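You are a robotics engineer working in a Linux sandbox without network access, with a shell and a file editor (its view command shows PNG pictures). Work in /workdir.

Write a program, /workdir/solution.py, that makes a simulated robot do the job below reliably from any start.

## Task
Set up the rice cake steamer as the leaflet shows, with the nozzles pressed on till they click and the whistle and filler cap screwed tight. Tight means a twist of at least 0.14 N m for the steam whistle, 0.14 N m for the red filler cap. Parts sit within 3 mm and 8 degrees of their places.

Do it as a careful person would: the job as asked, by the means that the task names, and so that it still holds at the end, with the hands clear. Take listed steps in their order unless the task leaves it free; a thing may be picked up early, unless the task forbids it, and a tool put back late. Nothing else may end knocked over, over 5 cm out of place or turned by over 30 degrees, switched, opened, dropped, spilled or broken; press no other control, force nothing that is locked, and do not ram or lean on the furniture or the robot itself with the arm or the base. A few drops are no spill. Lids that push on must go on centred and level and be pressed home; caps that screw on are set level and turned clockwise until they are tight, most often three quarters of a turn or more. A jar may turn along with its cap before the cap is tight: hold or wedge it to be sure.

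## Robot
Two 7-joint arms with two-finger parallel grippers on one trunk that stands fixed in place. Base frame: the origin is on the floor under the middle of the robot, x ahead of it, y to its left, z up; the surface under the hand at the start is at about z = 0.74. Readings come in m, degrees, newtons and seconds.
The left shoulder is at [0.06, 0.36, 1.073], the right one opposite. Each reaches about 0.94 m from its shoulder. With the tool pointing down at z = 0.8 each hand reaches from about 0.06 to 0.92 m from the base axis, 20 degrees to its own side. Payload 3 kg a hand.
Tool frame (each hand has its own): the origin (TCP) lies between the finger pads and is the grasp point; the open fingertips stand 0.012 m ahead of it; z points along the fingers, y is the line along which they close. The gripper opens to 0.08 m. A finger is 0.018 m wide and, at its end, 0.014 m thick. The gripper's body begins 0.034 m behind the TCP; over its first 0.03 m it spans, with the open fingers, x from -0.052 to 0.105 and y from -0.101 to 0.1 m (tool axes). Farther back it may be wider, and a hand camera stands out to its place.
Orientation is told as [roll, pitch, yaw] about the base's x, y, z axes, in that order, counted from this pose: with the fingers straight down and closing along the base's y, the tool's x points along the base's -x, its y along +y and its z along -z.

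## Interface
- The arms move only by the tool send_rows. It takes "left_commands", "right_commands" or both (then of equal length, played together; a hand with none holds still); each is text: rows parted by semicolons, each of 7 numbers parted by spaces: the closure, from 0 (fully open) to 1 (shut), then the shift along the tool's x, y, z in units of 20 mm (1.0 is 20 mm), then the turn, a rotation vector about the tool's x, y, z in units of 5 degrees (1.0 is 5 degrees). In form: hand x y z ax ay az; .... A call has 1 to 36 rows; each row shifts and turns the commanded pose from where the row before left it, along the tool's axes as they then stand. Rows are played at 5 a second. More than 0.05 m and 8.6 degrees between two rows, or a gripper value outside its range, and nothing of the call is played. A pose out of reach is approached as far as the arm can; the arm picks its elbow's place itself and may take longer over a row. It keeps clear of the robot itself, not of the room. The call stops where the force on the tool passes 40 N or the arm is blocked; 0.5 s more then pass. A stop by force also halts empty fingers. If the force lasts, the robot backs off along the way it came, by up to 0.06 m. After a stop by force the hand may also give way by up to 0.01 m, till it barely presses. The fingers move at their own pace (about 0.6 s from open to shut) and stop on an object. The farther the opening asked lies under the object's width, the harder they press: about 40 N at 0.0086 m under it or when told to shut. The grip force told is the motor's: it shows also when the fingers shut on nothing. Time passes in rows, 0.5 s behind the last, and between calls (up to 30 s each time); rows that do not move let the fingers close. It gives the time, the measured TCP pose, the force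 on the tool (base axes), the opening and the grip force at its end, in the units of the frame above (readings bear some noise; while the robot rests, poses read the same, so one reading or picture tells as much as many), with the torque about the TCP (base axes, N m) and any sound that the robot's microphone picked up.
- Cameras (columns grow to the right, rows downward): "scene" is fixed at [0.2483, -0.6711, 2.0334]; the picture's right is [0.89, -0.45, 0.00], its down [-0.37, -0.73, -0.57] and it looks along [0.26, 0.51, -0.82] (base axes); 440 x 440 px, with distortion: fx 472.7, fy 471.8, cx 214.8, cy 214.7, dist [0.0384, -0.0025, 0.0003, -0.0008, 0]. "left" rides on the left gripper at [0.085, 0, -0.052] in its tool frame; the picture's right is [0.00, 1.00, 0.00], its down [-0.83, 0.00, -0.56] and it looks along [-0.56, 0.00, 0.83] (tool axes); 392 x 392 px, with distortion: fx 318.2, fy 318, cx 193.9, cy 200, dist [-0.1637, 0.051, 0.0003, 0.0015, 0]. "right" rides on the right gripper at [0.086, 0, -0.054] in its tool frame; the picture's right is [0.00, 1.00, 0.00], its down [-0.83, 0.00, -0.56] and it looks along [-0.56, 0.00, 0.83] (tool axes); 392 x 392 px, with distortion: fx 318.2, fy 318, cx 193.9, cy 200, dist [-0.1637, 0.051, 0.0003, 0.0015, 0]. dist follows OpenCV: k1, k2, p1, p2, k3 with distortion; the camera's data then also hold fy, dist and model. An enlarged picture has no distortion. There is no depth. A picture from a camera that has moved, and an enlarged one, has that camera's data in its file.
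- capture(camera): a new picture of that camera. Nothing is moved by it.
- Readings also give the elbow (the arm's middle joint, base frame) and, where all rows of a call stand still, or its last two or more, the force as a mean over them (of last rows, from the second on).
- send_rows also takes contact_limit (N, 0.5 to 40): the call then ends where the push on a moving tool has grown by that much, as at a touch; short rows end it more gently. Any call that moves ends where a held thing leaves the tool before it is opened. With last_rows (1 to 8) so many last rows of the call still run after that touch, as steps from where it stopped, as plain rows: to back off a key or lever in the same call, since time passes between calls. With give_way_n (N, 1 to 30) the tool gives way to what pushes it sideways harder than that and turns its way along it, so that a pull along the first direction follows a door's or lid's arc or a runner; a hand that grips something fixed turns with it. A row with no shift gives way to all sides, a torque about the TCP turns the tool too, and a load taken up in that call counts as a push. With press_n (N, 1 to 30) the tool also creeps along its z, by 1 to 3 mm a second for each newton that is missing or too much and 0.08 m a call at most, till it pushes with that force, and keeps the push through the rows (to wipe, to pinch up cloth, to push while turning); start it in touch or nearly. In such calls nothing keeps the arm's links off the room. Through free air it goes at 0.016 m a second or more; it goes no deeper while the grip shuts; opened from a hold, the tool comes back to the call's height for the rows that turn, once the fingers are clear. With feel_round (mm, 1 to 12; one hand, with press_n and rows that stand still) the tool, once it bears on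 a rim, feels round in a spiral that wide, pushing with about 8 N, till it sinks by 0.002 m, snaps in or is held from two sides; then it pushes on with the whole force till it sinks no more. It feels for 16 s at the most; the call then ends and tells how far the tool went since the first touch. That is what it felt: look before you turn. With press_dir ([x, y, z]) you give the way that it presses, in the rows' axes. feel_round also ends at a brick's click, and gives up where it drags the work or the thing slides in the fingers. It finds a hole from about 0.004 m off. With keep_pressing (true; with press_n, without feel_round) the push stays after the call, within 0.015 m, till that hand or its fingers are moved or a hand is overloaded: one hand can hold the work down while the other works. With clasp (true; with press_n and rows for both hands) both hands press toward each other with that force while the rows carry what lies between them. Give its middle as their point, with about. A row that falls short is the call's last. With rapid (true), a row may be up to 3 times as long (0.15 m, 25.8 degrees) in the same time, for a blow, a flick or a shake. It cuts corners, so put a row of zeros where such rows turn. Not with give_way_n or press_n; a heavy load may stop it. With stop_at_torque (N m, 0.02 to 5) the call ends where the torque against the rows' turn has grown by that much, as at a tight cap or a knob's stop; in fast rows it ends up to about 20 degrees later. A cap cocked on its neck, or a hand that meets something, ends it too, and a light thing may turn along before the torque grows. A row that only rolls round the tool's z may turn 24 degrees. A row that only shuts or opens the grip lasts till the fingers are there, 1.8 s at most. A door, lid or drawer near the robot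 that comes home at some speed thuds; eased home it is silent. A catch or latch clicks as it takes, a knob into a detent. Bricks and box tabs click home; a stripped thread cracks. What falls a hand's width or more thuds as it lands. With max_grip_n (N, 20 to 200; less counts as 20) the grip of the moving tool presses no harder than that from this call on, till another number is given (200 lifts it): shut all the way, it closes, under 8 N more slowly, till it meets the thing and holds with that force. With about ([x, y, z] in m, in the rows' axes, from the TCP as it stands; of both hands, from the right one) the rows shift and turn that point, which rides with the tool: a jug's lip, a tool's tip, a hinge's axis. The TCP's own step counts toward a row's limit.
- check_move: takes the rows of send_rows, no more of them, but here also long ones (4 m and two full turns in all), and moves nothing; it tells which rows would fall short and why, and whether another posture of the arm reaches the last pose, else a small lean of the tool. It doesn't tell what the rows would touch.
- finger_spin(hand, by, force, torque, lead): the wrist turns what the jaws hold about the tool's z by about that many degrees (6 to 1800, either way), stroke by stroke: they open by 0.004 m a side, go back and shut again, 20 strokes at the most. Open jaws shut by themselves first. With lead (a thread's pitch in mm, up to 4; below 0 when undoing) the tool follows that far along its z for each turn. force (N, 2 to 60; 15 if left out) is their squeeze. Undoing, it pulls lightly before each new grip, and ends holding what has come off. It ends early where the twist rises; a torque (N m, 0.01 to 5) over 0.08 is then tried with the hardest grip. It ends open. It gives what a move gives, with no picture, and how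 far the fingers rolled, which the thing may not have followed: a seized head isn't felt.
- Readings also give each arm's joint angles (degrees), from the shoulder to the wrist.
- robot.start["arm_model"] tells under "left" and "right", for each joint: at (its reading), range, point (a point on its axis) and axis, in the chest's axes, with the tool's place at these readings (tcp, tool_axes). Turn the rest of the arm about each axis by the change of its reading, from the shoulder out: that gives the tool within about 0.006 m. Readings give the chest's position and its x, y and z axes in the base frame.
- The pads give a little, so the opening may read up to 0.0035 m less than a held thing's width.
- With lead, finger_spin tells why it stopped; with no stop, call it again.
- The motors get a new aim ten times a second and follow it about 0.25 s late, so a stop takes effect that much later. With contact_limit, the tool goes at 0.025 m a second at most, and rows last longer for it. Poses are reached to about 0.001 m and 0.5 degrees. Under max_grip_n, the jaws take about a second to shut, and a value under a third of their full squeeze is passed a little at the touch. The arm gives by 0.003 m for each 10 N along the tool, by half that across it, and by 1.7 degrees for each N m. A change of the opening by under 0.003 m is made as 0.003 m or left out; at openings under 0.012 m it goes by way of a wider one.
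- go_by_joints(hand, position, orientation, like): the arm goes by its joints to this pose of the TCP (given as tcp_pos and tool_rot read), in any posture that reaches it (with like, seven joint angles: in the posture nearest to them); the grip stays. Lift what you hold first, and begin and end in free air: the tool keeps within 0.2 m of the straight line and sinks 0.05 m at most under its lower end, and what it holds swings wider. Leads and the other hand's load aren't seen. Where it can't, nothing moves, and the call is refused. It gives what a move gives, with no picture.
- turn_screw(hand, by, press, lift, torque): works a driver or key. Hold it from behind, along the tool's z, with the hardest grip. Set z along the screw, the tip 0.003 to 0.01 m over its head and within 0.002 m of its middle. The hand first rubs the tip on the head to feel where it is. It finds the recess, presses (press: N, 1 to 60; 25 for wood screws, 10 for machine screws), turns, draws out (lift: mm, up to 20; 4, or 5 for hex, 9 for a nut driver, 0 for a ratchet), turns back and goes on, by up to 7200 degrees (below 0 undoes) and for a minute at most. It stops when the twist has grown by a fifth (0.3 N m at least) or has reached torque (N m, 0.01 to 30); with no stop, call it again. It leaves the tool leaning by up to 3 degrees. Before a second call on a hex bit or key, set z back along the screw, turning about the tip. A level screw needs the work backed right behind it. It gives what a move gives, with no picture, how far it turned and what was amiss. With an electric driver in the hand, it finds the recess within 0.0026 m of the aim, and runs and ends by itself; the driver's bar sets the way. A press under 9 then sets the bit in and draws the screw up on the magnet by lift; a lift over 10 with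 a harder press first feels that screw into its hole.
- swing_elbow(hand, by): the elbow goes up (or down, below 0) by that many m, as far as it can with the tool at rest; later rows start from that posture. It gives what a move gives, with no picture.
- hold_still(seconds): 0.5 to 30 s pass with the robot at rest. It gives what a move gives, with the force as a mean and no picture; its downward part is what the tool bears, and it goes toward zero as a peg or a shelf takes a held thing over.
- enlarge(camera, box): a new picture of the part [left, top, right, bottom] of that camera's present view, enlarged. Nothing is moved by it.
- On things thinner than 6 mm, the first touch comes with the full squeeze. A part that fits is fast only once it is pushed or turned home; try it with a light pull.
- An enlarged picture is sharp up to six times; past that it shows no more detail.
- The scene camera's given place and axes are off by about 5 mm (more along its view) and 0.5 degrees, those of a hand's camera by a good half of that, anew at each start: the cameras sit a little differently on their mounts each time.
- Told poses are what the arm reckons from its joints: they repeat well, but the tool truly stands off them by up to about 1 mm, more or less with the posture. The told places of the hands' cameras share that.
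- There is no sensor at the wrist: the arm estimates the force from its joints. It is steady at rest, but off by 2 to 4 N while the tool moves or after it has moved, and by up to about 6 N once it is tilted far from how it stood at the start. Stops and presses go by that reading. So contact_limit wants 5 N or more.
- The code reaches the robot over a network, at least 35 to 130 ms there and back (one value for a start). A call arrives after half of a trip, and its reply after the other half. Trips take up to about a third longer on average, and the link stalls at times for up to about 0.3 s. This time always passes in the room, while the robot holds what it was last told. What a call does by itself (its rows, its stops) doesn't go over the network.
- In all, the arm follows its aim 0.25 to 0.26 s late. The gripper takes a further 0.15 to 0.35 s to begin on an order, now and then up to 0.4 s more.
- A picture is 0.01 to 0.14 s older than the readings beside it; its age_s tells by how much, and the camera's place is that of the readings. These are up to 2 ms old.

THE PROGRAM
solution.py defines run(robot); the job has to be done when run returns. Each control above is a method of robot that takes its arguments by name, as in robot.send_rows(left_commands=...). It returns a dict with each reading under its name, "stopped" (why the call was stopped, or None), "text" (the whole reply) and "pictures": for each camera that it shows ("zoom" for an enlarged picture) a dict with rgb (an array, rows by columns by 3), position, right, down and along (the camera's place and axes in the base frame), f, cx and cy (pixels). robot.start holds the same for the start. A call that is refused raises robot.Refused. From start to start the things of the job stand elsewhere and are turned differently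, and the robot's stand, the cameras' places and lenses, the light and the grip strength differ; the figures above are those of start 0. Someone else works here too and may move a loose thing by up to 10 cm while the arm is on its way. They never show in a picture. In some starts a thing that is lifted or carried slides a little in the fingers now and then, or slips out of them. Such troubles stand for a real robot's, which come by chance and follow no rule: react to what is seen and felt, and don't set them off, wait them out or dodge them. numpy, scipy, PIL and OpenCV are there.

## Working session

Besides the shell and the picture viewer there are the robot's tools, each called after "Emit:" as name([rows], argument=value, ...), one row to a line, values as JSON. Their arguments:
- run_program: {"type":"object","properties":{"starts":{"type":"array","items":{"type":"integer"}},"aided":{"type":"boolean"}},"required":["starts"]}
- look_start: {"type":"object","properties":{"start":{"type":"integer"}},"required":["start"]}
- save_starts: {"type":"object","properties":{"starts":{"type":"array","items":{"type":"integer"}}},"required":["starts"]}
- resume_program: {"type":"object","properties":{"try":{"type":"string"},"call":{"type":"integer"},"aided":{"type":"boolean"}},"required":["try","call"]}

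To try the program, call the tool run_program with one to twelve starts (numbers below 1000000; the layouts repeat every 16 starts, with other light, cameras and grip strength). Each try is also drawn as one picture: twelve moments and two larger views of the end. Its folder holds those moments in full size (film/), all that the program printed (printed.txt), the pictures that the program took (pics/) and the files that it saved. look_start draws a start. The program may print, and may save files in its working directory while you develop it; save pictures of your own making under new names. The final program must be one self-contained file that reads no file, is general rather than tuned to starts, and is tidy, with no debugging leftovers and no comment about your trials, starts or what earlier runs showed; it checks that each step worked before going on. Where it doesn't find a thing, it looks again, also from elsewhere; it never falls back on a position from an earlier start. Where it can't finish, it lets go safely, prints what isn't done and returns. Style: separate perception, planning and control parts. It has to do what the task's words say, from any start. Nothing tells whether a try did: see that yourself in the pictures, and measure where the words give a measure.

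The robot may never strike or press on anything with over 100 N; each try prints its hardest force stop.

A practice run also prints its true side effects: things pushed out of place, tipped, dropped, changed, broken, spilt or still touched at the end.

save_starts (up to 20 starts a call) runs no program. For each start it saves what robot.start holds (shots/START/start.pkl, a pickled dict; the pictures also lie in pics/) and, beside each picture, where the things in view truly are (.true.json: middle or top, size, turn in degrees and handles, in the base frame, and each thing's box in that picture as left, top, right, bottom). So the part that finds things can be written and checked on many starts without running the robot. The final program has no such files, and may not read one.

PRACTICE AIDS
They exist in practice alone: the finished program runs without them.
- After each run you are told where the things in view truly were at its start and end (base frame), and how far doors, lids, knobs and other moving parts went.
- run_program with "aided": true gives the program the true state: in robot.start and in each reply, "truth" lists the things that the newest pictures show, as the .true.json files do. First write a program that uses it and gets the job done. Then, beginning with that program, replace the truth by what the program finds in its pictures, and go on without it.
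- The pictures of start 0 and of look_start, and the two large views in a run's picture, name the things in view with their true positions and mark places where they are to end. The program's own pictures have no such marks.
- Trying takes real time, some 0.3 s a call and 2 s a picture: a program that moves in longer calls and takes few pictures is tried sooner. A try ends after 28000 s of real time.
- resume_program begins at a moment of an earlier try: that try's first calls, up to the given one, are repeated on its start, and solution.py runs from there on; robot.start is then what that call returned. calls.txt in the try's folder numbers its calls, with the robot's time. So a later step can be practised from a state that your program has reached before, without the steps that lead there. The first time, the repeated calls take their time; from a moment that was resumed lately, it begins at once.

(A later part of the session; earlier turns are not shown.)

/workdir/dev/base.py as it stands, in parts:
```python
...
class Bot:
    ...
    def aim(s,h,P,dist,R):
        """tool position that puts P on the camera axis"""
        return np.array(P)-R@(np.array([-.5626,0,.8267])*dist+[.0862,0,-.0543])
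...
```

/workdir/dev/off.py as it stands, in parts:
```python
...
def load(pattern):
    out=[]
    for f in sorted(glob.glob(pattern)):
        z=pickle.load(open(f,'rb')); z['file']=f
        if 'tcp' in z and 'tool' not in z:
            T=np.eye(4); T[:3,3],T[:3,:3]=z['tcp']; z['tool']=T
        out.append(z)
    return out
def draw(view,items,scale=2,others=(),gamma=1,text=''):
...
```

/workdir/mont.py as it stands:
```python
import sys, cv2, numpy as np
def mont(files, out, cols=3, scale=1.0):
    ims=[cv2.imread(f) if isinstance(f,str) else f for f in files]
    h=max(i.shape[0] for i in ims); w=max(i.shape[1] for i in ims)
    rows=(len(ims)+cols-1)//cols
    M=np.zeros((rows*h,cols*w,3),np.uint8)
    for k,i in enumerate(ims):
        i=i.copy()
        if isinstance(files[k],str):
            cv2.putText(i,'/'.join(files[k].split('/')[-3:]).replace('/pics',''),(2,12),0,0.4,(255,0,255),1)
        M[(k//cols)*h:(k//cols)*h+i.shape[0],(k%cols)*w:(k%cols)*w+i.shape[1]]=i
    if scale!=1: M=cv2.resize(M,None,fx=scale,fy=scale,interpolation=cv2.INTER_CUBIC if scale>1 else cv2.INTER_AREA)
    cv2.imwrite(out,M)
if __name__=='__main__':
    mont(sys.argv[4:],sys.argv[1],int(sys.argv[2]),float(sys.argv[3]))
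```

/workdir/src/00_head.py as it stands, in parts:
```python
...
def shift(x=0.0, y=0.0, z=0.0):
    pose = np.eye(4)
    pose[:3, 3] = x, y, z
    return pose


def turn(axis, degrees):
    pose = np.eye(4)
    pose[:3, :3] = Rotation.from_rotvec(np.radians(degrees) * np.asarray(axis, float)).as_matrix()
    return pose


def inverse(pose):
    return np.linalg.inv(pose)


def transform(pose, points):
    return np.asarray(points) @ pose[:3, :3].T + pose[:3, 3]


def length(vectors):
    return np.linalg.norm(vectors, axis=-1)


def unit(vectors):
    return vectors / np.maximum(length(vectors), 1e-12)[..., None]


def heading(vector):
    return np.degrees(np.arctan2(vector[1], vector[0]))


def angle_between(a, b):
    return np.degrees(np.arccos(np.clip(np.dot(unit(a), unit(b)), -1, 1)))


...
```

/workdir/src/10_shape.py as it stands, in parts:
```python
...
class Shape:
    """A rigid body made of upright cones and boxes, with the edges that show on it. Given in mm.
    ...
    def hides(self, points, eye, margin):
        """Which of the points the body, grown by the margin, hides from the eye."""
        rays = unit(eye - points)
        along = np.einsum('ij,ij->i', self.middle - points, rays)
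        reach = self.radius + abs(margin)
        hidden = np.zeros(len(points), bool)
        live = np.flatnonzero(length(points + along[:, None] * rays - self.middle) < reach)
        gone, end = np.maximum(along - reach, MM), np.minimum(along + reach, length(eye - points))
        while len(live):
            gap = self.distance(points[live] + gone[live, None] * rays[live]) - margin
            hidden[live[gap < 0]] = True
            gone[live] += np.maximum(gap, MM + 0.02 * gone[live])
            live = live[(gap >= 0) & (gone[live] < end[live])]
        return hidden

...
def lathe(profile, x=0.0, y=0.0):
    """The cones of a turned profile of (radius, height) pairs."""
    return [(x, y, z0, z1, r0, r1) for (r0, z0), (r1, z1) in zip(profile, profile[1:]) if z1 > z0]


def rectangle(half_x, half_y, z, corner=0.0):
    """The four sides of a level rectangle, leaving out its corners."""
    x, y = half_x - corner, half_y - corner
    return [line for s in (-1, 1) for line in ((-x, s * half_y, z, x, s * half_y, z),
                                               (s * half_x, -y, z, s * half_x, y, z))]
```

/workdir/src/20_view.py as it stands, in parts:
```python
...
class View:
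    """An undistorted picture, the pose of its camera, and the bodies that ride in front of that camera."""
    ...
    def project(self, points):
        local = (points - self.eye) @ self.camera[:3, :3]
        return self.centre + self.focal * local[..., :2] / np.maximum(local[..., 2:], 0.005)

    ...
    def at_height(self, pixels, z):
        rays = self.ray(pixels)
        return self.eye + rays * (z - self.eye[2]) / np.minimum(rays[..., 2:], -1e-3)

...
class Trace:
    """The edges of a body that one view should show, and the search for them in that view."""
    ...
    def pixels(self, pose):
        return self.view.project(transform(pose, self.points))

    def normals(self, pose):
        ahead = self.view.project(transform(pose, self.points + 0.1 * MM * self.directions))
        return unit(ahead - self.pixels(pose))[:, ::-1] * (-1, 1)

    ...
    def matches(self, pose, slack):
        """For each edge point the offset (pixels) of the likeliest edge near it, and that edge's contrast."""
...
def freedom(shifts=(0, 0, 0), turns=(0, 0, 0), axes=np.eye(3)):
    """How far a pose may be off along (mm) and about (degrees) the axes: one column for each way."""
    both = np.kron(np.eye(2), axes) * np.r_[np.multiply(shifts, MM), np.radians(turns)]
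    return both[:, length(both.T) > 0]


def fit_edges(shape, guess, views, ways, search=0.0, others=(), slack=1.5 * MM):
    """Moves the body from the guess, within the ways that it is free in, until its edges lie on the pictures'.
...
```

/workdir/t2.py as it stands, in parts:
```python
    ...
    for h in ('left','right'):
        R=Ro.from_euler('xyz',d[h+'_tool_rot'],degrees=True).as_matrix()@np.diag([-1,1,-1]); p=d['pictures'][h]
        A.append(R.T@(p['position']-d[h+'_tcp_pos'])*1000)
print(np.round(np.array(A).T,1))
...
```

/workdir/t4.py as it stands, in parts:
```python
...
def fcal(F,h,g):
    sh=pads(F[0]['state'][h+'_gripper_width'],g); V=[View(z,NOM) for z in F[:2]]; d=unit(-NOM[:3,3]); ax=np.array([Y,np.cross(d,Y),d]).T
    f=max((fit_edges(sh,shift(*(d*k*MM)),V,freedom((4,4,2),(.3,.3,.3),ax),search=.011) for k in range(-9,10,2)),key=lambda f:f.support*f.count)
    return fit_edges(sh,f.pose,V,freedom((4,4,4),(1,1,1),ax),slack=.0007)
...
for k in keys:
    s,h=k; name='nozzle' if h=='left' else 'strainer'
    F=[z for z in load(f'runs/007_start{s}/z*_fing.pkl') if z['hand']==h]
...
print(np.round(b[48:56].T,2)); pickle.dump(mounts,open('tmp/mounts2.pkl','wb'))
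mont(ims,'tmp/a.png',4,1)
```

```bash
cd /workdir; cat > dev/meas.py <<'EOF'
from off import *
MO=pickle.load(open('/workdir/tmp/mounts2.pkl','rb'))
def fingers(w):
    o=w*500; B=[]
    for y0,y1,z0,z1,x in((-2,14.5,-6,12.5,9),(7,21,-14,-5,10),(10,27,-40,-13,11)): B+=[(-x,x,o+y0,o+y1,z0,z1),(-x,x,-o-y1,-o-y0,z0,z1)]
    return Shape(boxes=B)
def V(z,s=0): return View(z,z['tool']@MO[s,z['hand']],[(fingers(z['state'][z['hand']+'_gripper_width']),z['tool'])])
def lin(shape,obs,sel,dirs,slack):
    A=[];b=[];n=0
    for v,pose in obs:
        t=Trace(shape,pose,v,()); m=sel(t.points,t.directions)
        if m.sum()<2: continue
        t.points,t.directions=t.points[m],t.directions[m]; o,c=t.matches(pose,slack); n+=len(o)
        J=np.array([np.einsum('ij,ij->i',v.project(transform(pose,t.points+d*1e-5))-t.pixels(pose),t.normals(pose))*100 for d in dirs(t.points)]).T
        A.append(J[c>0]); b.append(o[c>0])
    if not A: return None
    A=np.vstack(A); b=np.concatenate(b); w=np.ones(len(b))
    for i in range(20):
        x=np.linalg.solve(A.T@(w[:,None]*A)+np.eye(A.shape[1])*.5,A.T@(w*b)); w=1/(1+((b-A@x)/.5)**2)
    return x,np.sum(abs(b-A@x)<1)/n
def report(shape,obs,slack=.001,xy=False):
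    for x,y,z,r in shape.rings:
        q=lin(shape,obs,lambda p,d:(abs(p[:,2]-z)<1e-7)&(abs(np.hypot(p[:,0]-x,p[:,1]-y)-r)<1e-7),lambda p:[Z,unit(p-(x,y,z))]+([X,Y] if xy else []),slack)
        if q: print('  ring',np.array([x,y,z,r])/MM,'-> z,r,(x,y)',np.round(np.array([z,r,x,y][:len(q[0])])/MM+q[0],2),'%.2f'%q[1])
    for x,y,z0,z1,r0,r1 in shape.cones:
        q=lin(shape,obs,lambda p,d:(p[:,2]>z0)&(p[:,2]<z1)&(abs(d[:,2])>.5)&(np.hypot(p[:,0]-x,p[:,1]-y)<max(r0,r1)+1e-6),lambda p:[unit((p-(x,y,0))*(1,1,0))]+([X,Y] if xy else []),slack)
        if q: print('  wall',np.array([x,y,z0,z1,r0,r1])/MM,'dr,(dx,dy)',np.round(q[0],2),'%.2f'%q[1])
    for a,b in shape.lines:
        u=unit(b-a); ds=[e for e in np.eye(3) if abs(e@u)<.5]
        q=lin(shape,obs,lambda p,d:length(np.cross(p-a,u))<1e-7,lambda p:ds,slack)
        if q: print('  line',a/MM,b/MM,'d',np.round(q[0],2),'%.2f'%q[1])
EOF
cat > t5.py <<'EOF'
import sys; sys.path.insert(0,'dev')
from meas import *
S={'nozzle':Shape(lathe([(21,0),(21,3),(13,3),(13,16),(11.7,19)]),rings=[(0,0,0,21),(0,0,3,21),(0,0,19,11.7),(0,0,19,7.2),(0,0,0,7.3)]),
'strainer':Shape(lathe([(4.5,0),(5.8,1.5),(5.8,7),(12.8,7),(12.8,14),(11.5,17)]),rings=[(0,0,17,11.5),(0,0,7,12.8),(0,0,0,4.5)]),
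'mould':Shape(lathe([(19,0),(19,72)]),rings=[(0,0,72,19),(0,0,72,15),(0,0,0,19),(0,0,0,16)]),
'cap':Shape(lathe([(16.3,0),(16.3,12.5),(15,14)]),rings=[(0,0,14,15),(0,0,0,16),(0,0,0,11.5)]),
'pusher':Shape(lathe([(4,0),(5.5,2),(5.5,86),(7,86),(9,89),(9,115),(7,118)]),rings=[(0,0,116.5,8.3),(0,0,88,8.5)]),
'whistle':Shape(lathe([(12.3,0),(12.3,12),(7,12),(7,56),(4,60)]),rings=[(0,0,0,12),(0,0,12,12),(0,0,60,4),(0,0,56,7),(0,0,0,4.5)])}
ims=[]
for n,sh in S.items():
    Zs=load(f'runs/005_start0/z*_{n}.pkl'); Vs=[V(z) for z in Zs]
    c=Vs[0].at_height([196,196],.77); t=min((t for t in Zs[0]['truth'] if n in t['name']),key=lambda t:length(np.array(t['centre'])-c))
    G=shift(*t['centre'])@(turn(Z,t['yaw'])@turn(Y,t['tilt']) if t['tilt'] else np.eye(4))@shift(*-sh.middle)
    f=fit_edges(sh,G,Vs,freedom((5,5,2),(3,3,3) if n in('whistle','pusher') else (0,0,0)),search=.004)
    print(n,t['centre'],transform(f.pose,sh.middle)*1000,f.pose[:3,2],'%.2f'%f.support)
    obs=[(v,fit_edges(sh,f.pose,[v],freedom((1,1,0),axes=v.camera[:3,:3])).pose) for v in Vs]
    for z in load(f'runs/005_start0/z*_{n}_held.pkl'):
        gz={'nozzle':17.3,'strainer':16.9,'mould':65.3,'cap':14.5,'pusher':108.2}[n]; v=V(z)
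        g=fit_edges(sh,z['tool']@shift(0,0,gz*MM)@turn(Y,180),[v],freedom((2,2,2),(1,1,0)),search=.002); inh=inverse(z['tool'])@g.pose; print(' held',inh[:3,3]*1000,gz,inh[:3,2],'%.2f'%g.support); obs.append((v,g.pose))
        z2=load(f'runs/005_start0/z*_{n}_under.pkl')[0]; v=V(z2); r=z2['state'][z['hand']+'_tool_rot']; T=shift(*z2['state'][z['hand']+'_tcp_pos'])@turn(Z,r[2])@turn(Y,r[1])@turn(X,r[0])@turn(Y,180)
        v.blockers.append((fingers(z['state'][z['hand']+'_gripper_width']),T))
        g=fit_edges(sh,T@inh,[v],freedom((3,3,0),axes=v.camera[:3,:3]),search=.004); print(' other hand sees it off by',(g.pose-T@inh)[:3,3]*1000,'%.2f'%g.support); obs.append((v,g.pose))
    report(sh,obs)
    ims+=[draw(v,[(sh,p)],1) for v,p in (obs[-3:])]
mont(ims,'tmp/a.png',6,.8)
EOF
python3 t5.py
```

```text
nozzle [0.572, 0.415, 0.749] [570.629 414.601 749.344] [0. 0. 1.] 0.72
 held [ 0.514  0.09  17.837] 17.3 [ 0.031 -0.004 -1.   ] 0.77
 other hand sees it off by [-0.501 -0.257  0.456] 0.76
  ring [ 0.  0.  0. 21.] -> z,r,(x,y) [-0.15 21.07] 0.58
  ring [ 0.  0.  3. 21.] -> z,r,(x,y) [ 3.26 20.99] 0.76
  ring [ 0.   0.  19.  11.7] -> z,r,(x,y) [18.27 12.39] 0.77
  ring [ 0.   0.  19.   7.2] -> z,r,(x,y) [18.37  7.41] 0.75
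  ring [0.  0.  0.  7.3] -> z,r,(x,y) [-0.02  7.41] 0.82
  wall [ 0.  0.  3. 16. 13. 13.] dr,(dx,dy) [0.49] 0.71
strainer [0.495, -0.131, 0.748] [ 494.638 -131.288  748.173] [0. 0. 1.] 0.91
 held [-0.171 -0.029 16.961] 16.9 [ 0.013 -0.003 -1.   ] 1.00
 other hand sees it off by [0.369 0.07  0.12 ] 0.92
  ring [ 0.   0.  17.  11.5] -> z,r,(x,y) [17.07 11.81] 0.91
  ring [ 0.   0.   7.  12.8] -> z,r,(x,y) [ 7.01 12.8 ] 0.90
  ring [0.  0.  0.  4.5] -> z,r,(x,y) [0.03 4.57] 0.86
  wall [0.  0.  1.5 7.  5.8 5.8] dr,(dx,dy) [-0.11] 1.00
  wall [ 0.   0.   7.  14.  12.8 12.8] dr,(dx,dy) [0.01] 0.90
mould [0.456, -0.299, 0.776] [ 455.738 -299.593  775.878] [0. 0. 1.] 0.81
 held [-0.377 -0.051 65.667] 65.3 [ 0.009 -0.    -1.   ] 0.87
 other hand sees it off by [-0.576  0.309  0.559] 0.69
  ring [ 0.  0. 72. 19.] -> z,r,(x,y) [71.94 18.98] 0.85
  ring [ 0.  0. 72. 15.] -> z,r,(x,y) [72.04 15.42] 0.85
  ring [ 0.  0.  0. 19.] -> z,r,(x,y) [ 0.18 18.97] 0.87
  ring [ 0.  0.  0. 16.] -> z,r,(x,y) [-0.67 16.13] 0.45
  wall [ 0.  0.  0. 72. 19. 19.] dr,(dx,dy) [0.04] 0.81
cap [0.73, -0.393, 0.747] [ 728.729 -393.908  746.318] [0. 0. 1.] 0.45
 held [ 2.446  0.02  12.911] 14.5 [ 0.017  0.007 -1.   ] 0.97
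 other hand sees it off by [ 1.996 -0.369 -0.681] 0.62
  ring [ 0.  0. 14. 15.] -> z,r,(x,y) [13.95 15.16] 0.34
  ring [ 0.  0.  0. 16.] -> z,r,(x,y) [ 0.03 16.02] 0.43
  ring [ 0.   0.   0.  11.5] -> z,r,(x,y) [-0.24 12.32] 0.53
  wall [ 0.   0.   0.  12.5 16.3 16.3] dr,(dx,dy) [-0.02] 0.26
pusher [0.653, -0.283, 0.803] [ 653.284 -282.746  802.995] [-0.001  0.001  1.   ] 0.53
 held [  1.497  -0.109 107.023] 108.2 [ 0.018  0.002 -1.   ] 0.75
 other hand sees it off by [ 2.351 -1.806 -3.26 ] 0.50
  ring [  0.    0.  116.5   8.3] -> z,r,(x,y) [116.47   8.4 ] 0.63
  ring [ 0.   0.  88.   8.5] -> z,r,(x,y) [87.64  8.26] 0.56
  wall [ 0.   0.   2.  86.   5.5  5.5] dr,(dx,dy) [-0.] 0.59
  wall [  0.   0.  89. 115.   9.   9.] dr,(dx,dy) [-0.31] 0.77
whistle [0.75, -0.132, 0.75] [ 750.156 -133.046  750.116] [-0.409  0.904 -0.126] 0.80
  ring [ 0.  0.  0. 12.] -> z,r,(x,y) [-0.13 12.11] 0.79
  ring [ 0.  0. 12. 12.] -> z,r,(x,y) [12.18 12.26] 0.67
  ring [ 0.  0. 60.  4.] -> z,r,(x,y) [60.04  3.92] 0.80
  ring [ 0.  0. 56.  7.] -> z,r,(x,y) [56.16  7.23] 0.57
  ring [0.  0.  0.  4.5] -> z,r,(x,y) [0.02 4.33] 0.93
  wall [ 0.   0.   0.  12.  12.3 12.3] dr,(dx,dy) [-0.09] 0.36
  wall [ 0.  0. 12. 56.  7.  7.] dr,(dx,dy) [0.12] 0.53
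```

View /workdir/tmp/a.png

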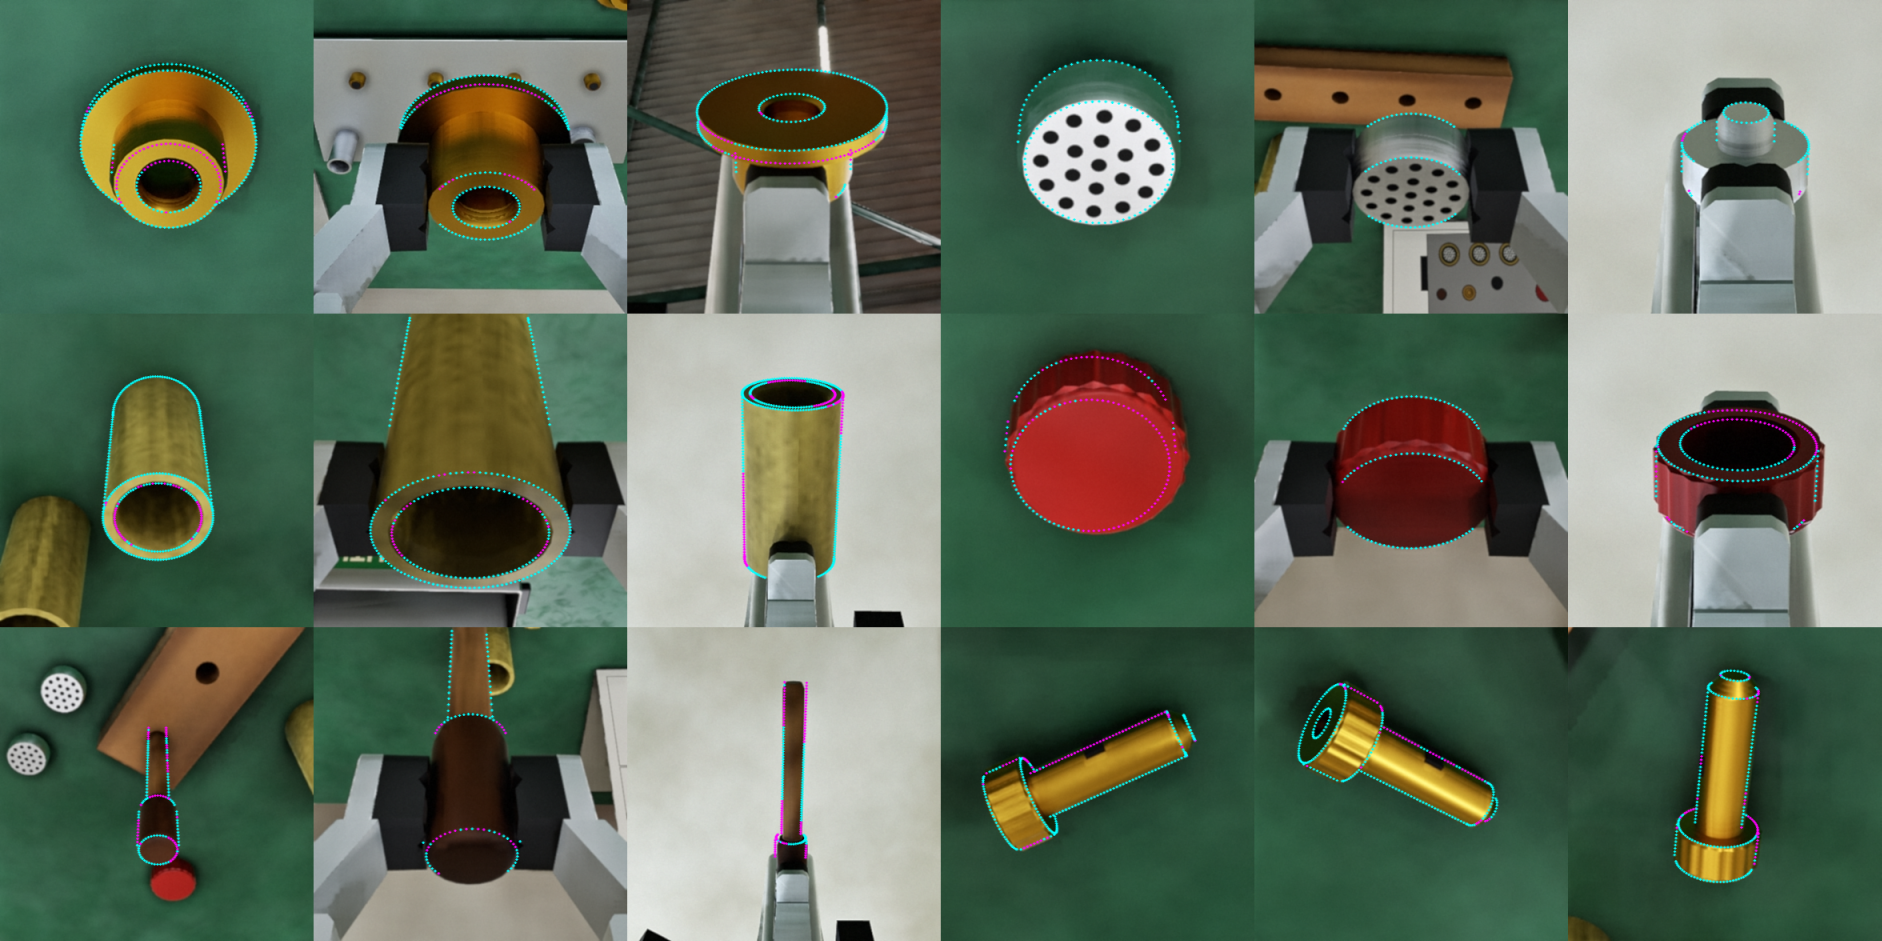

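```bash
cd /workdir; python3 - <<'EOF'
s=open('t5.py').read()
a=s.index("S={"); b=s.index("ims=[]")
s=s[:a]+"""S={'nozzle':Shape(lathe([(21,0),(21,3.5),(13.5,3.5),(13.5,15.5),(12.4,18.5)]),rings=[(0,0,0,21),(0,0,3.5,21),(0,0,18.5,12.4),(0,0,18.5,7.4),(0,0,0,7.4)]),
'cap':Shape(lathe([(16.2,0),(16.6,1),(16.6,13),(15.7,14)]),rings=[(0,0,14,15.7),(0,0,0,16.3),(0,0,0,12.3)]),
'pusher':Shape(lathe([(4,0),(5.5,2),(5.5,86),(7.5,86),(9,89),(9,116),(7.5,118)]),rings=[(0,0,116.7,8.6),(0,0,88,8.5)]),
'whistle':Shape(lathe([(12.3,0),(12.3,12),(7.3,12),(7.3,56),(4,60)]),rings=[(0,0,0,12.1),(0,0,12,12.2),(0,0,60,4),(0,0,56,7.3),(0,0,0,4.3)])}
"""+s[b:]
s=s.replace("freedom((2,2,2),(1,1,0))","freedom((2,2,.05),(.1,.1,0))").replace("freedom((3,3,0),axes","freedom((3,3,0),(0,0,2),axes")
open('t5.py','w').write(s)
EOF
python3 t5.py
cat > t6.py <<'EOF'
import sys; sys.path.insert(0,'dev')
from meas import *
Zs=load('runs/004_start0/z*_lid*.pkl'); Vs=[V(z) for z in Zs]
def tri(obs):
    A=np.zeros((3,3));b=np.zeros(3)
    for v,px in obs: d=v.ray(px); M=np.eye(3)-np.outer(d,d); A+=M; b+=M@v.eye
    return np.linalg.solve(A,b)
plate=Shape(boxes=[(-134,134,-69,69,9,11)],lines=rectangle(134,69,11))
f=fit_edges(plate,shift(.755,.415,.74)@turn(Z,-90),Vs[:5],freedom((5,5,5),(0,0,2)),search=.004,slack=.003); print(f.pose[:3,3]*1000,heading(f.pose[:3,0]),f.support)
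L=f.pose; L[2,3]=.74
# pixel picks from the 0.9-scale montage
def px(k,x,y): n=6+k; return Vs[k],(np.array([x,y])/.9-[392*(n%5),392*(n//5)])
for name,o in dict(stub0=[px(0,481,528),px(1,799,506),px(2,1219,444),px(5,488,843)],stub3=[px(0,635,529),px(1,973,507),px(3,1608,444),px(6,951,845)],
    knob=[px(0,559,575),px(1,885,554),px(2,1223,548),px(3,1604,547)],neck=[px(0,634,584),px(1,962,557),px(3,1666,480),px(6,905,916)],
    tube=[px(0,462,592),px(1,787,568),px(2,1139,474),px(5,486,955)],stud=[px(0,511,584),px(1,838,556),px(2,1183,508),px(5,601,914)]).items(): print(name,transform(inverse(L),tri(o))*1000)
Zs=load('runs/007_start4/z*_survey.pkl'); Vs=[V(z,4) for z in Zs]
def px(n,x,y): return Vs[n],(np.array([x,y])-[392*(n%4),392*(n//4)])
for name,o in dict(rackA=[px(6,943,526),px(7,1527,513),px(5,554,686)],rackB=[px(6,942,559),px(7,1521,547),px(5,554,716)],rackC=[px(7,1376,506),px(4,201,678)],rackD=[px(7,1375,540),px(4,199,707)],
    hole1=[px(6,930,542),px(7,1508,529),px(5,541,701)],hole4=[px(6,839,537),px(7,1422,524),px(4,239,694)],leafL=[px(2,973,251),px(6,1136,641)],leafR=[px(6,923,633),px(7,1481,623)]).items(): print(name,tri(o)*1000)
for n,x,y in((0,262,57),(3,1427,321),(4,80,448),(7,1279,715)): v,p=px(n,x,y); print('table',v.at_height(p,.74))
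EOF
python3 t6.py
```

```text
nozzle [0.572, 0.415, 0.749] [570.737 414.624 748.808] [0. 0. 1.] 0.86
 held [ 1.342  0.019 17.306] 17.3 [ 0.  0. -1.] 0.98
 other hand sees it off by [ 0.216 -0.017  0.032] 0.91
  ring [ 0.  0.  0. 21.] -> z,r,(x,y) [-0.23 20.95] 0.66
  ring [ 0.   0.   3.5 21. ] -> z,r,(x,y) [ 3.55 21.  ] 0.86
  ring [ 0.   0.  18.5 12.4] -> z,r,(x,y) [18.51 12.4 ] 0.91
  ring [ 0.   0.  18.5  7.4] -> z,r,(x,y) [18.6   7.43] 0.95
  ring [0.  0.  0.  7.4] -> z,r,(x,y) [-0.08  7.35] 0.93
  wall [ 0.   0.   3.5 15.5 13.5 13.5] dr,(dx,dy) [0.01] 0.80
cap [0.73, -0.393, 0.747] [ 729.1   -393.166  746.635] [0. 0. 1.] 0.56
 held [ 0.635  0.083 14.457] 14.5 [ 0.001 -0.    -1.   ] 0.96
 other hand sees it off by [0.606 0.145 0.254] 0.93
  ring [ 0.   0.  14.  15.7] -> z,r,(x,y) [14.62 16.11] 0.41
  ring [ 0.   0.   0.  16.3] -> z,r,(x,y) [-0.04 16.4 ] 0.64
  ring [ 0.   0.   0.  12.3] -> z,r,(x,y) [ 0.01 12.27] 0.94
  wall [ 0.   0.   1.  13.  16.6 16.6] dr,(dx,dy) [0.53] 0.45
pusher [0.653, -0.283, 0.803] [ 652.996 -283.052  802.46 ] [0.005 0.008 1.   ] 0.63
 held [  2.097   0.044 108.196] 108.2 [ 0.  0. -1.] 0.78
 other hand sees it off by [ 1.971 -2.106 -3.794] 0.85
  ring [  0.    0.  116.7   8.6] -> z,r,(x,y) [116.75   8.59] 0.69
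  ring [ 0.   0.  88.   8.5] -> z,r,(x,y) [87.77  8.35] 0.54
  wall [ 0.   0.   2.  86.   5.5  5.5] dr,(dx,dy) [-0.09] 0.76
  wall [  0.   0.  89. 116.   9.   9.] dr,(dx,dy) [-0.35] 0.87
whistle [0.75, -0.132, 0.75] [ 750.263 -133.023  749.85 ] [-0.404  0.905 -0.13 ] 0.85
  ring [ 0.   0.   0.  12.1] -> z,r,(x,y) [-0.16 12.17] 0.79
  ring [ 0.   0.  12.  12.2] -> z,r,(x,y) [12.16 12.33] 0.75
  ring [ 0.  0. 60.  4.] -> z,r,(x,y) [60.02  3.95] 0.88
  ring [ 0.   0.  56.   7.3] -> z,r,(x,y) [56.11  7.34] 0.48
  ring [0.  0.  0.  4.3] -> z,r,(x,y) [0.01 4.28] 1.00
  wall [ 0.   0.   0.  12.  12.3 12.3] dr,(dx,dy) [0.15] 0.38
  wall [ 0.   0.  12.  56.   7.3  7.3] dr,(dx,dy) [0.06] 0.85
[753.876 414.82  738.671] -89.98299593980704 0.9375629405840886
stub0 [ 89.436 -32.171  17.521]
stub3 [-90.347 -31.97   17.36 ]
knob [-0.216 18.433 32.829]
neck [-90.465  32.856  20.494]
tube [107.429  35.559  39.822]
stud [54.374 32.663 20.004]
rackA [ 639.437 -179.784  761.895]
rackB [ 695.051 -181.878  764.502]
rackC [ 627.932 -428.626  757.957]
rackD [ 684.383 -431.239  754.926]
hole1 [ 667.025 -204.515  758.543]
hole4 [ 656.868 -355.641  762.262]
leafL [869.089 192.7   747.162]
leafR [ 843.557 -227.54   755.019]
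table [0.214 0.648 0.74 ]
table [1.077 0.649 0.74 ]
table [ 0.214 -0.645  0.74 ]
table [ 1.074 -0.645  0.74 ]
```

```bash
cd /workdir; sed -i "s/^'cap':.*/'cap':Shape(lathe([(16.4,0),(17,1),(17,13),(16.1,14.2)]),rings=[(0,0,14.2,16.1),(0,0,0,16.5),(0,0,0,12.3)]),/" t5.py; python3 t5.py | grep -A6 '^cap'
cat > t6.py <<'EOF'
import sys; sys.path.insert(0,'dev')
from meas import *
Zs=load('runs/004_start0/z*_lid*.pkl'); Vs=[V(z) for z in Zs]
T=10
cones=sum((lathe([(6,T),(6,T+7),(4.5,T+9)],x,-32) for x in(-90,-30,30,90)),[])+lathe([(9,T),(11.5,T+12),(11.5,T+21),(9.5,T+23)],0,18)+lathe([(11.5,T),(11.5,T+8),(10,T+10)],-90,33)+lathe([(9.5,T),(9.5,T+31)],108,36)+lathe([(3.7,T),(3.7,T+8),(2.5,T+10)],55,33)
rings=[(x,-32,T+9,3.7) for x in(-90,-30,30,90)]+[(x,-32,T,6) for x in(-90,-30,30,90)]+[(-90,33,T+10,9.5),(-90,33,T,11.5),(108,36,T+31,9.5),(108,36,T+31,7.3),(108,36,T,9.5),(55,33,T,3.7),(0,18,T+22,11)]
lid=Shape(cones,[(-134,134,-69,69,T-1.5,T)],rings,rectangle(134,69,T))
f=fit_edges(lid,shift(.7539,.4148,.7395)@turn(Z,-90),Vs,freedom((5,5,5),(0,0,2)),slack=.002); print(f.pose[:3,3]*1000,heading(f.pose[:3,0]),f.support)
obs=[(v,fit_edges(lid,f.pose,[v],freedom((1,1,0),axes=v.camera[:3,:3])).pose) for v in Vs]
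report(lid,obs,.0015,xy=True)
ims=[draw(v,[(lid,p)],2) for v,p in obs[-2:]]
boiler=Shape(boxes=[(-132,132,-67,67,0,85)],lines=rectangle(132,67,85,6)+rectangle(129,64,85,6))
Vs=[V(z) for z in load('runs/005_start0/z*_boiler.pkl')]
f=fit_edges(boiler,shift(.535,.176,.74)@turn(Z,-2),Vs,freedom((5,5,5),(0,0,2)),slack=.002); print(f.pose[:3,3]*1000,heading(f.pose[:3,0]),f.support)
report(boiler,[(v,f.pose) for v in Vs],.0015)
ims+=[draw(Vs[0],[(boiler,f.pose)],2)]
z=load('runs/005_start0/z*lid_under.pkl')[0]; ims.append(cv2.resize(np.uint8(255*(z['rgb'][150:248,20:118,::-1]/255)**.5),None,fx=8,fy=8,interpolation=cv2.INTER_CUBIC)); print(z['f'])
mont(ims,'tmp/a.png',2,.9)
EOF
python3 t6.py
```

```text
cap [0.73, -0.393, 0.747] [ 729.614 -393.109  745.847] [0. 0. 1.] 0.80
 held [ 0.646  0.044 14.535] 14.5 [-0.002 -0.    -1.   ] 0.95
 other hand sees it off by [0.54  0.192 0.338] 0.99
  ring [ 0.   0.  14.2 16.1] -> z,r,(x,y) [14.28 16.2 ] 0.49
  ring [ 0.   0.   0.  16.5] -> z,r,(x,y) [-0.03 16.5 ] 0.66
  ring [ 0.   0.   0.  12.3] -> z,r,(x,y) [-0.   12.28] 0.91
  wall [ 0.  0.  1. 13. 17. 17.] dr,(dx,dy) [0.18] 0.70
[754.109 415.498 739.671] -89.9172720732199 0.7052163364334816
  ring [-90.  -32.   19.    3.7] -> z,r,(x,y) [ 18.84   3.81 -90.22 -31.97] 0.82
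  ring [-30.  -32.   19.    3.7] -> z,r,(x,y) [ 18.88   3.77 -30.37 -31.79] 0.92
  ring [ 30.  -32.   19.    3.7] -> z,r,(x,y) [ 18.74   3.81  29.79 -31.74] 0.80
  ring [ 90.  -32.   19.    3.7] -> z,r,(x,y) [ 19.18   3.7   89.93 -32.15] 0.83
  ring [-90. -32.  10.   6.] -> z,r,(x,y) [ 10.19   5.58 -90.16 -31.75] 1.00
  ring [-30. -32.  10.   6.] -> z,r,(x,y) [ 10.31   5.66 -30.11 -31.73] 1.00
  ring [ 30. -32.  10.   6.] -> z,r,(x,y) [ 10.18   5.57  30.11 -31.73] 0.98
  ring [ 90. -32.  10.   6.] -> z,r,(x,y) [ 10.35   5.63  90.11 -31.77] 0.98
  ring [-90.   33.   20.    9.5] -> z,r,(x,y) [ 21.8    9.79 -90.18  33.04] 0.94
  ring [-90.   33.   10.   11.5] -> z,r,(x,y) [ 10.4   11.44 -89.75  32.59] 0.78
  ring [108.   36.   41.    9.5] -> z,r,(x,y) [ 40.37   9.71 108.1   36.44] 0.73
  ring [108.   36.   41.    7.3] -> z,r,(x,y) [ 40.44   7.45 108.17  36.02] 0.75
  ring [108.   36.   10.    9.5] -> z,r,(x,y) [ 10.2    9.51 107.87  36.17] 0.77
  ring [55.  33.  10.   3.7] -> z,r,(x,y) [10.76  2.68 55.02 32.97] 0.92
  ring [ 0. 18. 32. 11.] -> z,r,(x,y) [33.54 11.14 -0.17 17.97] 0.77
  wall [-90. -32.  10.  17.   6.   6.] dr,(dx,dy) [-0.21 -0.05  0.23] 1.00
  wall [-30. -32.  10.  17.   6.   6.] dr,(dx,dy) [-0.19 -0.    0.22] 1.00
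  wall [ 30. -32.  10.  17.   6.   6.] dr,(dx,dy) [-0.23  0.17  0.12] 1.00
  wall [ 90. -32.  10.  17.   6.   6.] dr,(dx,dy) [-0.23  0.1   0.11] 0.94
  wall [ 0.  18.  10.  22.   9.  11.5] dr,(dx,dy) [-0.06  0.06  0.02] 0.79
  wall [ 0.  18.  22.  31.  11.5 11.5] dr,(dx,dy) [ 0.15 -0.    0.15] 1.00
  wall [-90.   33.   10.   18.   11.5  11.5] dr,(dx,dy) [0.03 0.48 0.18] 0.75
  wall [108.   36.   10.   41.    9.5   9.5] dr,(dx,dy) [ 0.19 -0.1   0.04] 0.86
  wall [55.  33.  10.  18.   3.7  3.7] dr,(dx,dy) [-0.15 -0.01  0.65] 0.89
  line [-134.  -69.   10.] [134. -69.  10.] d [-0.11 -0.1 ] 0.98
  line [-134.  -69.   10.] [-134.   69.   10.] d [-0.  0.] 1.00
  line [-134.   69.   10.] [134.  69.  10.] d [-0.25  0.22] 0.99
  line [134. -69.  10.] [134.  69.  10.] d [ 0.29 -0.3 ] 1.00
[533.863 176.041 738.792] -1.9519601143267122 0.9452830188679245
  line [-126.  -67.   85.] [126. -67.  85.] d [-0.04  0.77] 1.00
  line [-132.  -61.   85.] [-132.   61.   85.] d [0.21 0.4 ] 1.00
  line [-126.   67.   85.] [126.  67.  85.] d [0.08 0.58] 0.96
  line [132. -61.  85.] [132.  61.  85.] d [-0.66  0.89] 0.98
  line [-123.  -64.   85.] [123. -64.  85.] d [ 0.22 -0.32] 0.87
  line [-129.  -58.   85.] [-129.   58.   85.] d [-0.1 -0.9] 1.00
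  line [-123.   64.   85.] [123.  64.  85.] d [-0.17 -0.24] 0.91
  line [129. -58.  85.] [129.  58.  85.] d [-0.26 -0.99] 1.00
308.7
```

View /workdir/tmp/a.png

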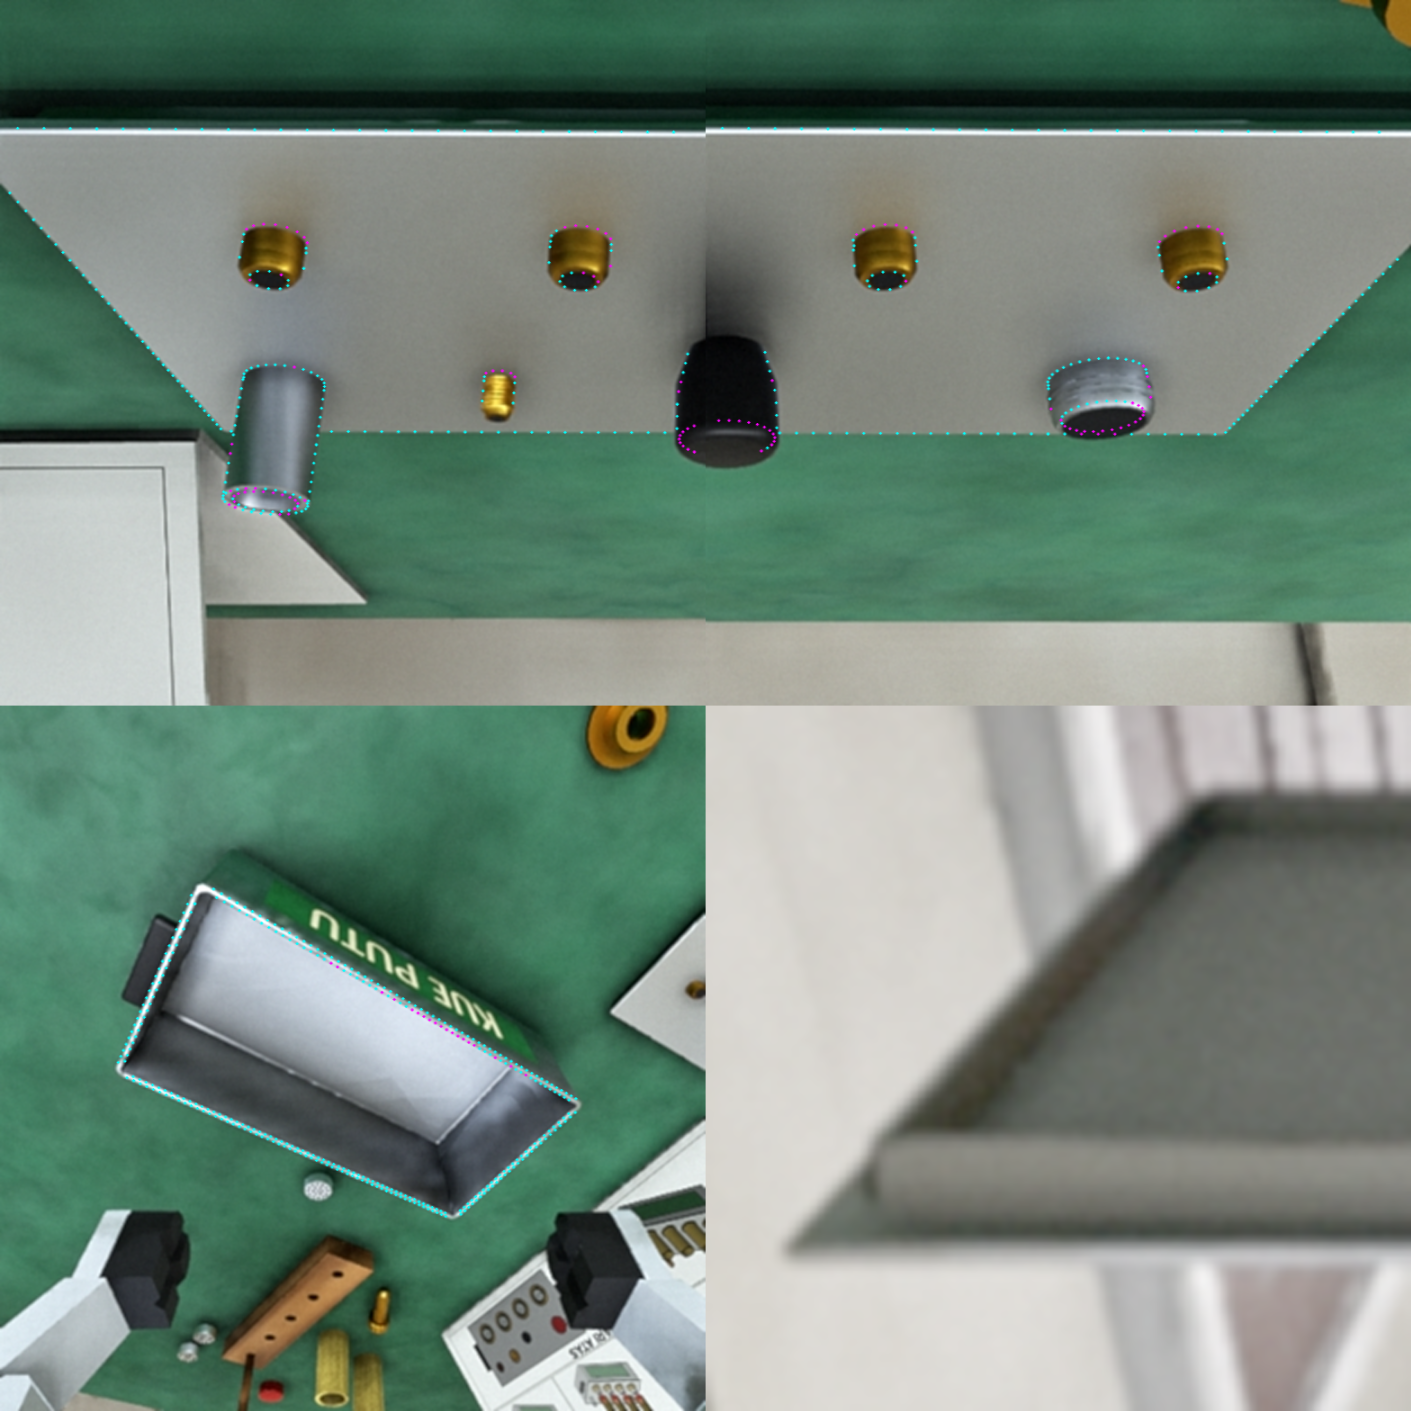

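```bash
cd /workdir
cat > t7.py <<'EOF'
import sys; sys.path.insert(0,'dev')
from meas import *
rack=Shape(boxes=[(-125,125,-28,28,0,21)],lines=rectangle(125,28,21),rings=[(x,0,21,6.5) for x in(-100,-50,0,50)])
Vs=[V(z,4) for z in load('runs/007_start4/z*_survey.pkl')]
f=fit_edges(rack,shift(.661,-.305,.74)@turn(Z,-93),Vs[4:],freedom((5,5,5),(0,0,2)),search=.005,slack=.003); print(f.pose[:3,3]*1000,heading(f.pose[:3,0]),f.support)
V2=[V(z) for z in load('runs/005_start0/z*_pusher.pkl')+load('runs/007_start0/z*_cal_strainer.pkl')]
f=fit_edges(rack,shift(.658,-.183,.74)@turn(Z,-93),V2,freedom((5,5,5),(0,0,2)),search=.005,slack=.003); print(f.pose[:3,3]*1000,heading(f.pose[:3,0]),f.support)
report(rack,[(v,f.pose) for v in V2],.002,True)
board=Shape(boxes=[(0,297,-210,210,-3,0)],lines=[(0,-210,0,0,210,0),(0,-210,0,297,-210,0),(0,210,0,297,210,0)])
f=max((fit_edges(board,shift(.852,-.018,.745)@turn(Z,-3)@turn(Y,-a),Vs,freedom((9,9,9),(0,3,2)),search=.01,slack=.005) for a in range(40,70,3)),key=lambda f:f.support); print(f.pose,f.support,angle_between(f.pose[:3,2],Z))
report(board,[(v,f.pose) for v in Vs],.003)
z=load('runs/007_start4/z*scene.pkl')[0]; C=np.eye(4); C[:3,:3]=np.array([z['right'],z['down'],z['along']]).T; C[:3,3]=z['position']
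board=Shape(boxes=[(0,297,-210,210,-3,0)],lines=[(0,-210,0,0,210,0),(297,-210,0,297,210,0),(0,-210,0,297,-210,0),(0,210,0,297,210,0)])
mont([draw(v,[(board,f.pose)],1) for v in (Vs[2],Vs[6],Vs[7],View(z,C))],'tmp/a.png',4,1)
for z in load('runs/007_start4/z*.pkl'):
    if z['tag'][:3] in('sur','cal'): h=z['hand']; print(h,z['state'][h+'_tcp_pos'],z['state'][h+'_tool_rot'],z['state'][h+'_joint angles'])
EOF
python3 t7.py
```

```text
[ 660.133 -306.021  742.301] -93.53300775291912 0.9118279569892473
[ 659.449 -182.756  742.293] -93.52680869878182 0.8169811320754717
  ring [-100.     0.    21.     6.5] -> z,r,(x,y) [  21.16    5.81 -100.22   -0.49] 1.00
  ring [-50.    0.   21.    6.5] -> z,r,(x,y) [ 21.04   5.79 -50.13  -0.36] 1.00
  ring [ 0.   0.  21.   6.5] -> z,r,(x,y) [21.06  5.95 -0.11 -0.11] 1.00
  ring [50.   0.  21.   6.5] -> z,r,(x,y) [21.85  6.11 50.28 -0.19] 1.00
  line [-125.  -28.   21.] [125. -28.  21.] d [ 0.13 -0.55] 0.72
  line [-125.   28.   21.] [125.  28.  21.] d [-0.07  0.65] 0.87
  line [125. -28.  21.] [125.  28.  21.] d [0.1  0.73] 0.89
[[ 0.497  0.052 -0.866  0.858]
 [-0.028  0.999  0.044 -0.018]
 [ 0.867  0.002  0.497  0.745]
 [ 0.     0.     0.     1.   ]] 1.0 60.16924322972572
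  line [   0. -210.    0.] [  0. 210.   0.] d [0.13 0.21] 1.00
  line [   0. -210.    0.] [ 297. -210.    0.] d [-0.19 -0.36] 1.00
  line [  0. 210.   0.] [297. 210.   0.] d [0.13 0.02] 1.00
left [0.4781, 0.5201, 1.1715] [0.2, 30.0, -0.2] [3.7, -1.4, -20.0, 103.2, -9.2, 106.9, -16.8]
left [0.4817, 0.2002, 1.1698] [0.1, 29.8, 0.2] [18.2, -0.7, -1.6, 102.6, 8.5, 106.7, 17.1]
left [0.6601, 0.1996, 1.1696] [0.0, 15.3, 0.0] [15.8, 23.3, -2.8, 69.8, 4.6, 101.7, 13.4]
left [0.6806, 0.519, 1.1692] [0.0, 14.9, -0.1] [-5.4, 28.6, -11.7, 62.3, 1.4, 103.9, -16.3]
left [0.4291, 0.4633, 1.0746] [0.1, 0.1, -14.8] [-0.9, -30.2, -13.6, 147.2, -7.9, 62.5, -23.8]
left [0.5384, 0.4358, 0.9118] [-0.3, -0.2, -15.2] [4.4, 4.2, -13.3, 140.2, 2.2, 35.7, -25.9]
left [0.5682, 0.4702, 0.9104] [0.0, 0.1, -65.0] [-1.5, 9.5, -10.6, 133.1, 2.7, 37.6, -79.1]
left [0.6139, 0.47, 0.9104] [0.1, 0.1, -115.1] [-7.3, 15.6, -3.9, 123.9, 1.6, 40.5, -127.4]
left [0.546, 0.3895, 0.9105] [0.1, -0.1, 35.2] [11.4, 4.8, -14.7, 139.7, 1.8, 35.7, 30.5]
left [0.5863, 0.3674, 0.9102] [0.2, 0.3, 85.1] [15.7, 10.7, -16.5, 131.6, 5.3, 38.4, 80.5]
left [0.4886, 0.4485, 0.9167] [0.2, -12.1, -15.3] [9.7, -6.2, -22.0, 155.9, 9.2, 19.3, -36.1]
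left [0.605, 0.4176, 0.9191] [-0.2, 25.0, -14.9] [14.4, 25.4, -19.9, 106.3, 0.1, 73.3, -20.4]
right [0.4798, -0.4393, 1.1698] [-0.1, 29.7, 0.1] [-3.4, -4.3, -4.8, 106.7, -4.7, 107.0, -8.4]
right [0.4806, -0.1216, 1.171] [-0.1, 30.3, 0.0] [12.3, 4.4, 12.1, 96.6, 11.6, 106.7, 25.2]
right [0.66, -0.1197, 1.1696] [0.1, 15.0, -0.1] [13.5, 29.7, 10.1, 60.5, 0.9, 104.0, 23.1]
right [0.6793, -0.4404, 1.1705] [0.3, 15.0, 0.0] [-7.2, 24.4, 0.4, 68.1, -1.7, 102.4, -6.8]
right [0.5855, -0.2458, 1.0742] [-0.4, -0.1, 15.0] [2.9, -1.9, 9.4, 120.3, -0.2, 61.5, -2.6]
right [0.6929, -0.2168, 0.9105] [-0.1, 0.0, 15.0] [5.1, 28.2, 8.4, 104.1, -5.5, 48.1, 1.2]
right [0.7238, -0.2502, 0.9105] [0.1, -0.3, 64.7] [-4.6, 32.7, 16.0, 97.8, -10.7, 50.9, -49.0]
right [0.7686, -0.2514, 0.9106] [0.2, 0.2, 115.3] [-9.2, 42.1, 23.3, 83.9, -18.6, 57.9, -96.6]
right [0.7019, -0.171, 0.9102] [0.0, -0.1, -35.1] [17.4, 31.1, -1.1, 99.0, 0.7, 49.9, 51.1]
right [0.741, -0.1475, 0.9106] [-0.3, 0.0, -85.0] [24.7, 39.4, -9.4, 85.3, 7.3, 56.2, 98.4]
right [0.6432, -0.2292, 0.9161] [0.1, -12.2, 15.3] [5.5, 16.4, 7.0, 126.0, -2.8, 25.6, -0.9]
right [0.754, -0.2008, 0.9189] [0.2, 23.0, 14.8] [11.1, 63.4, 5.0, 38.5, -4.6, 101.3, -0.5]
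```

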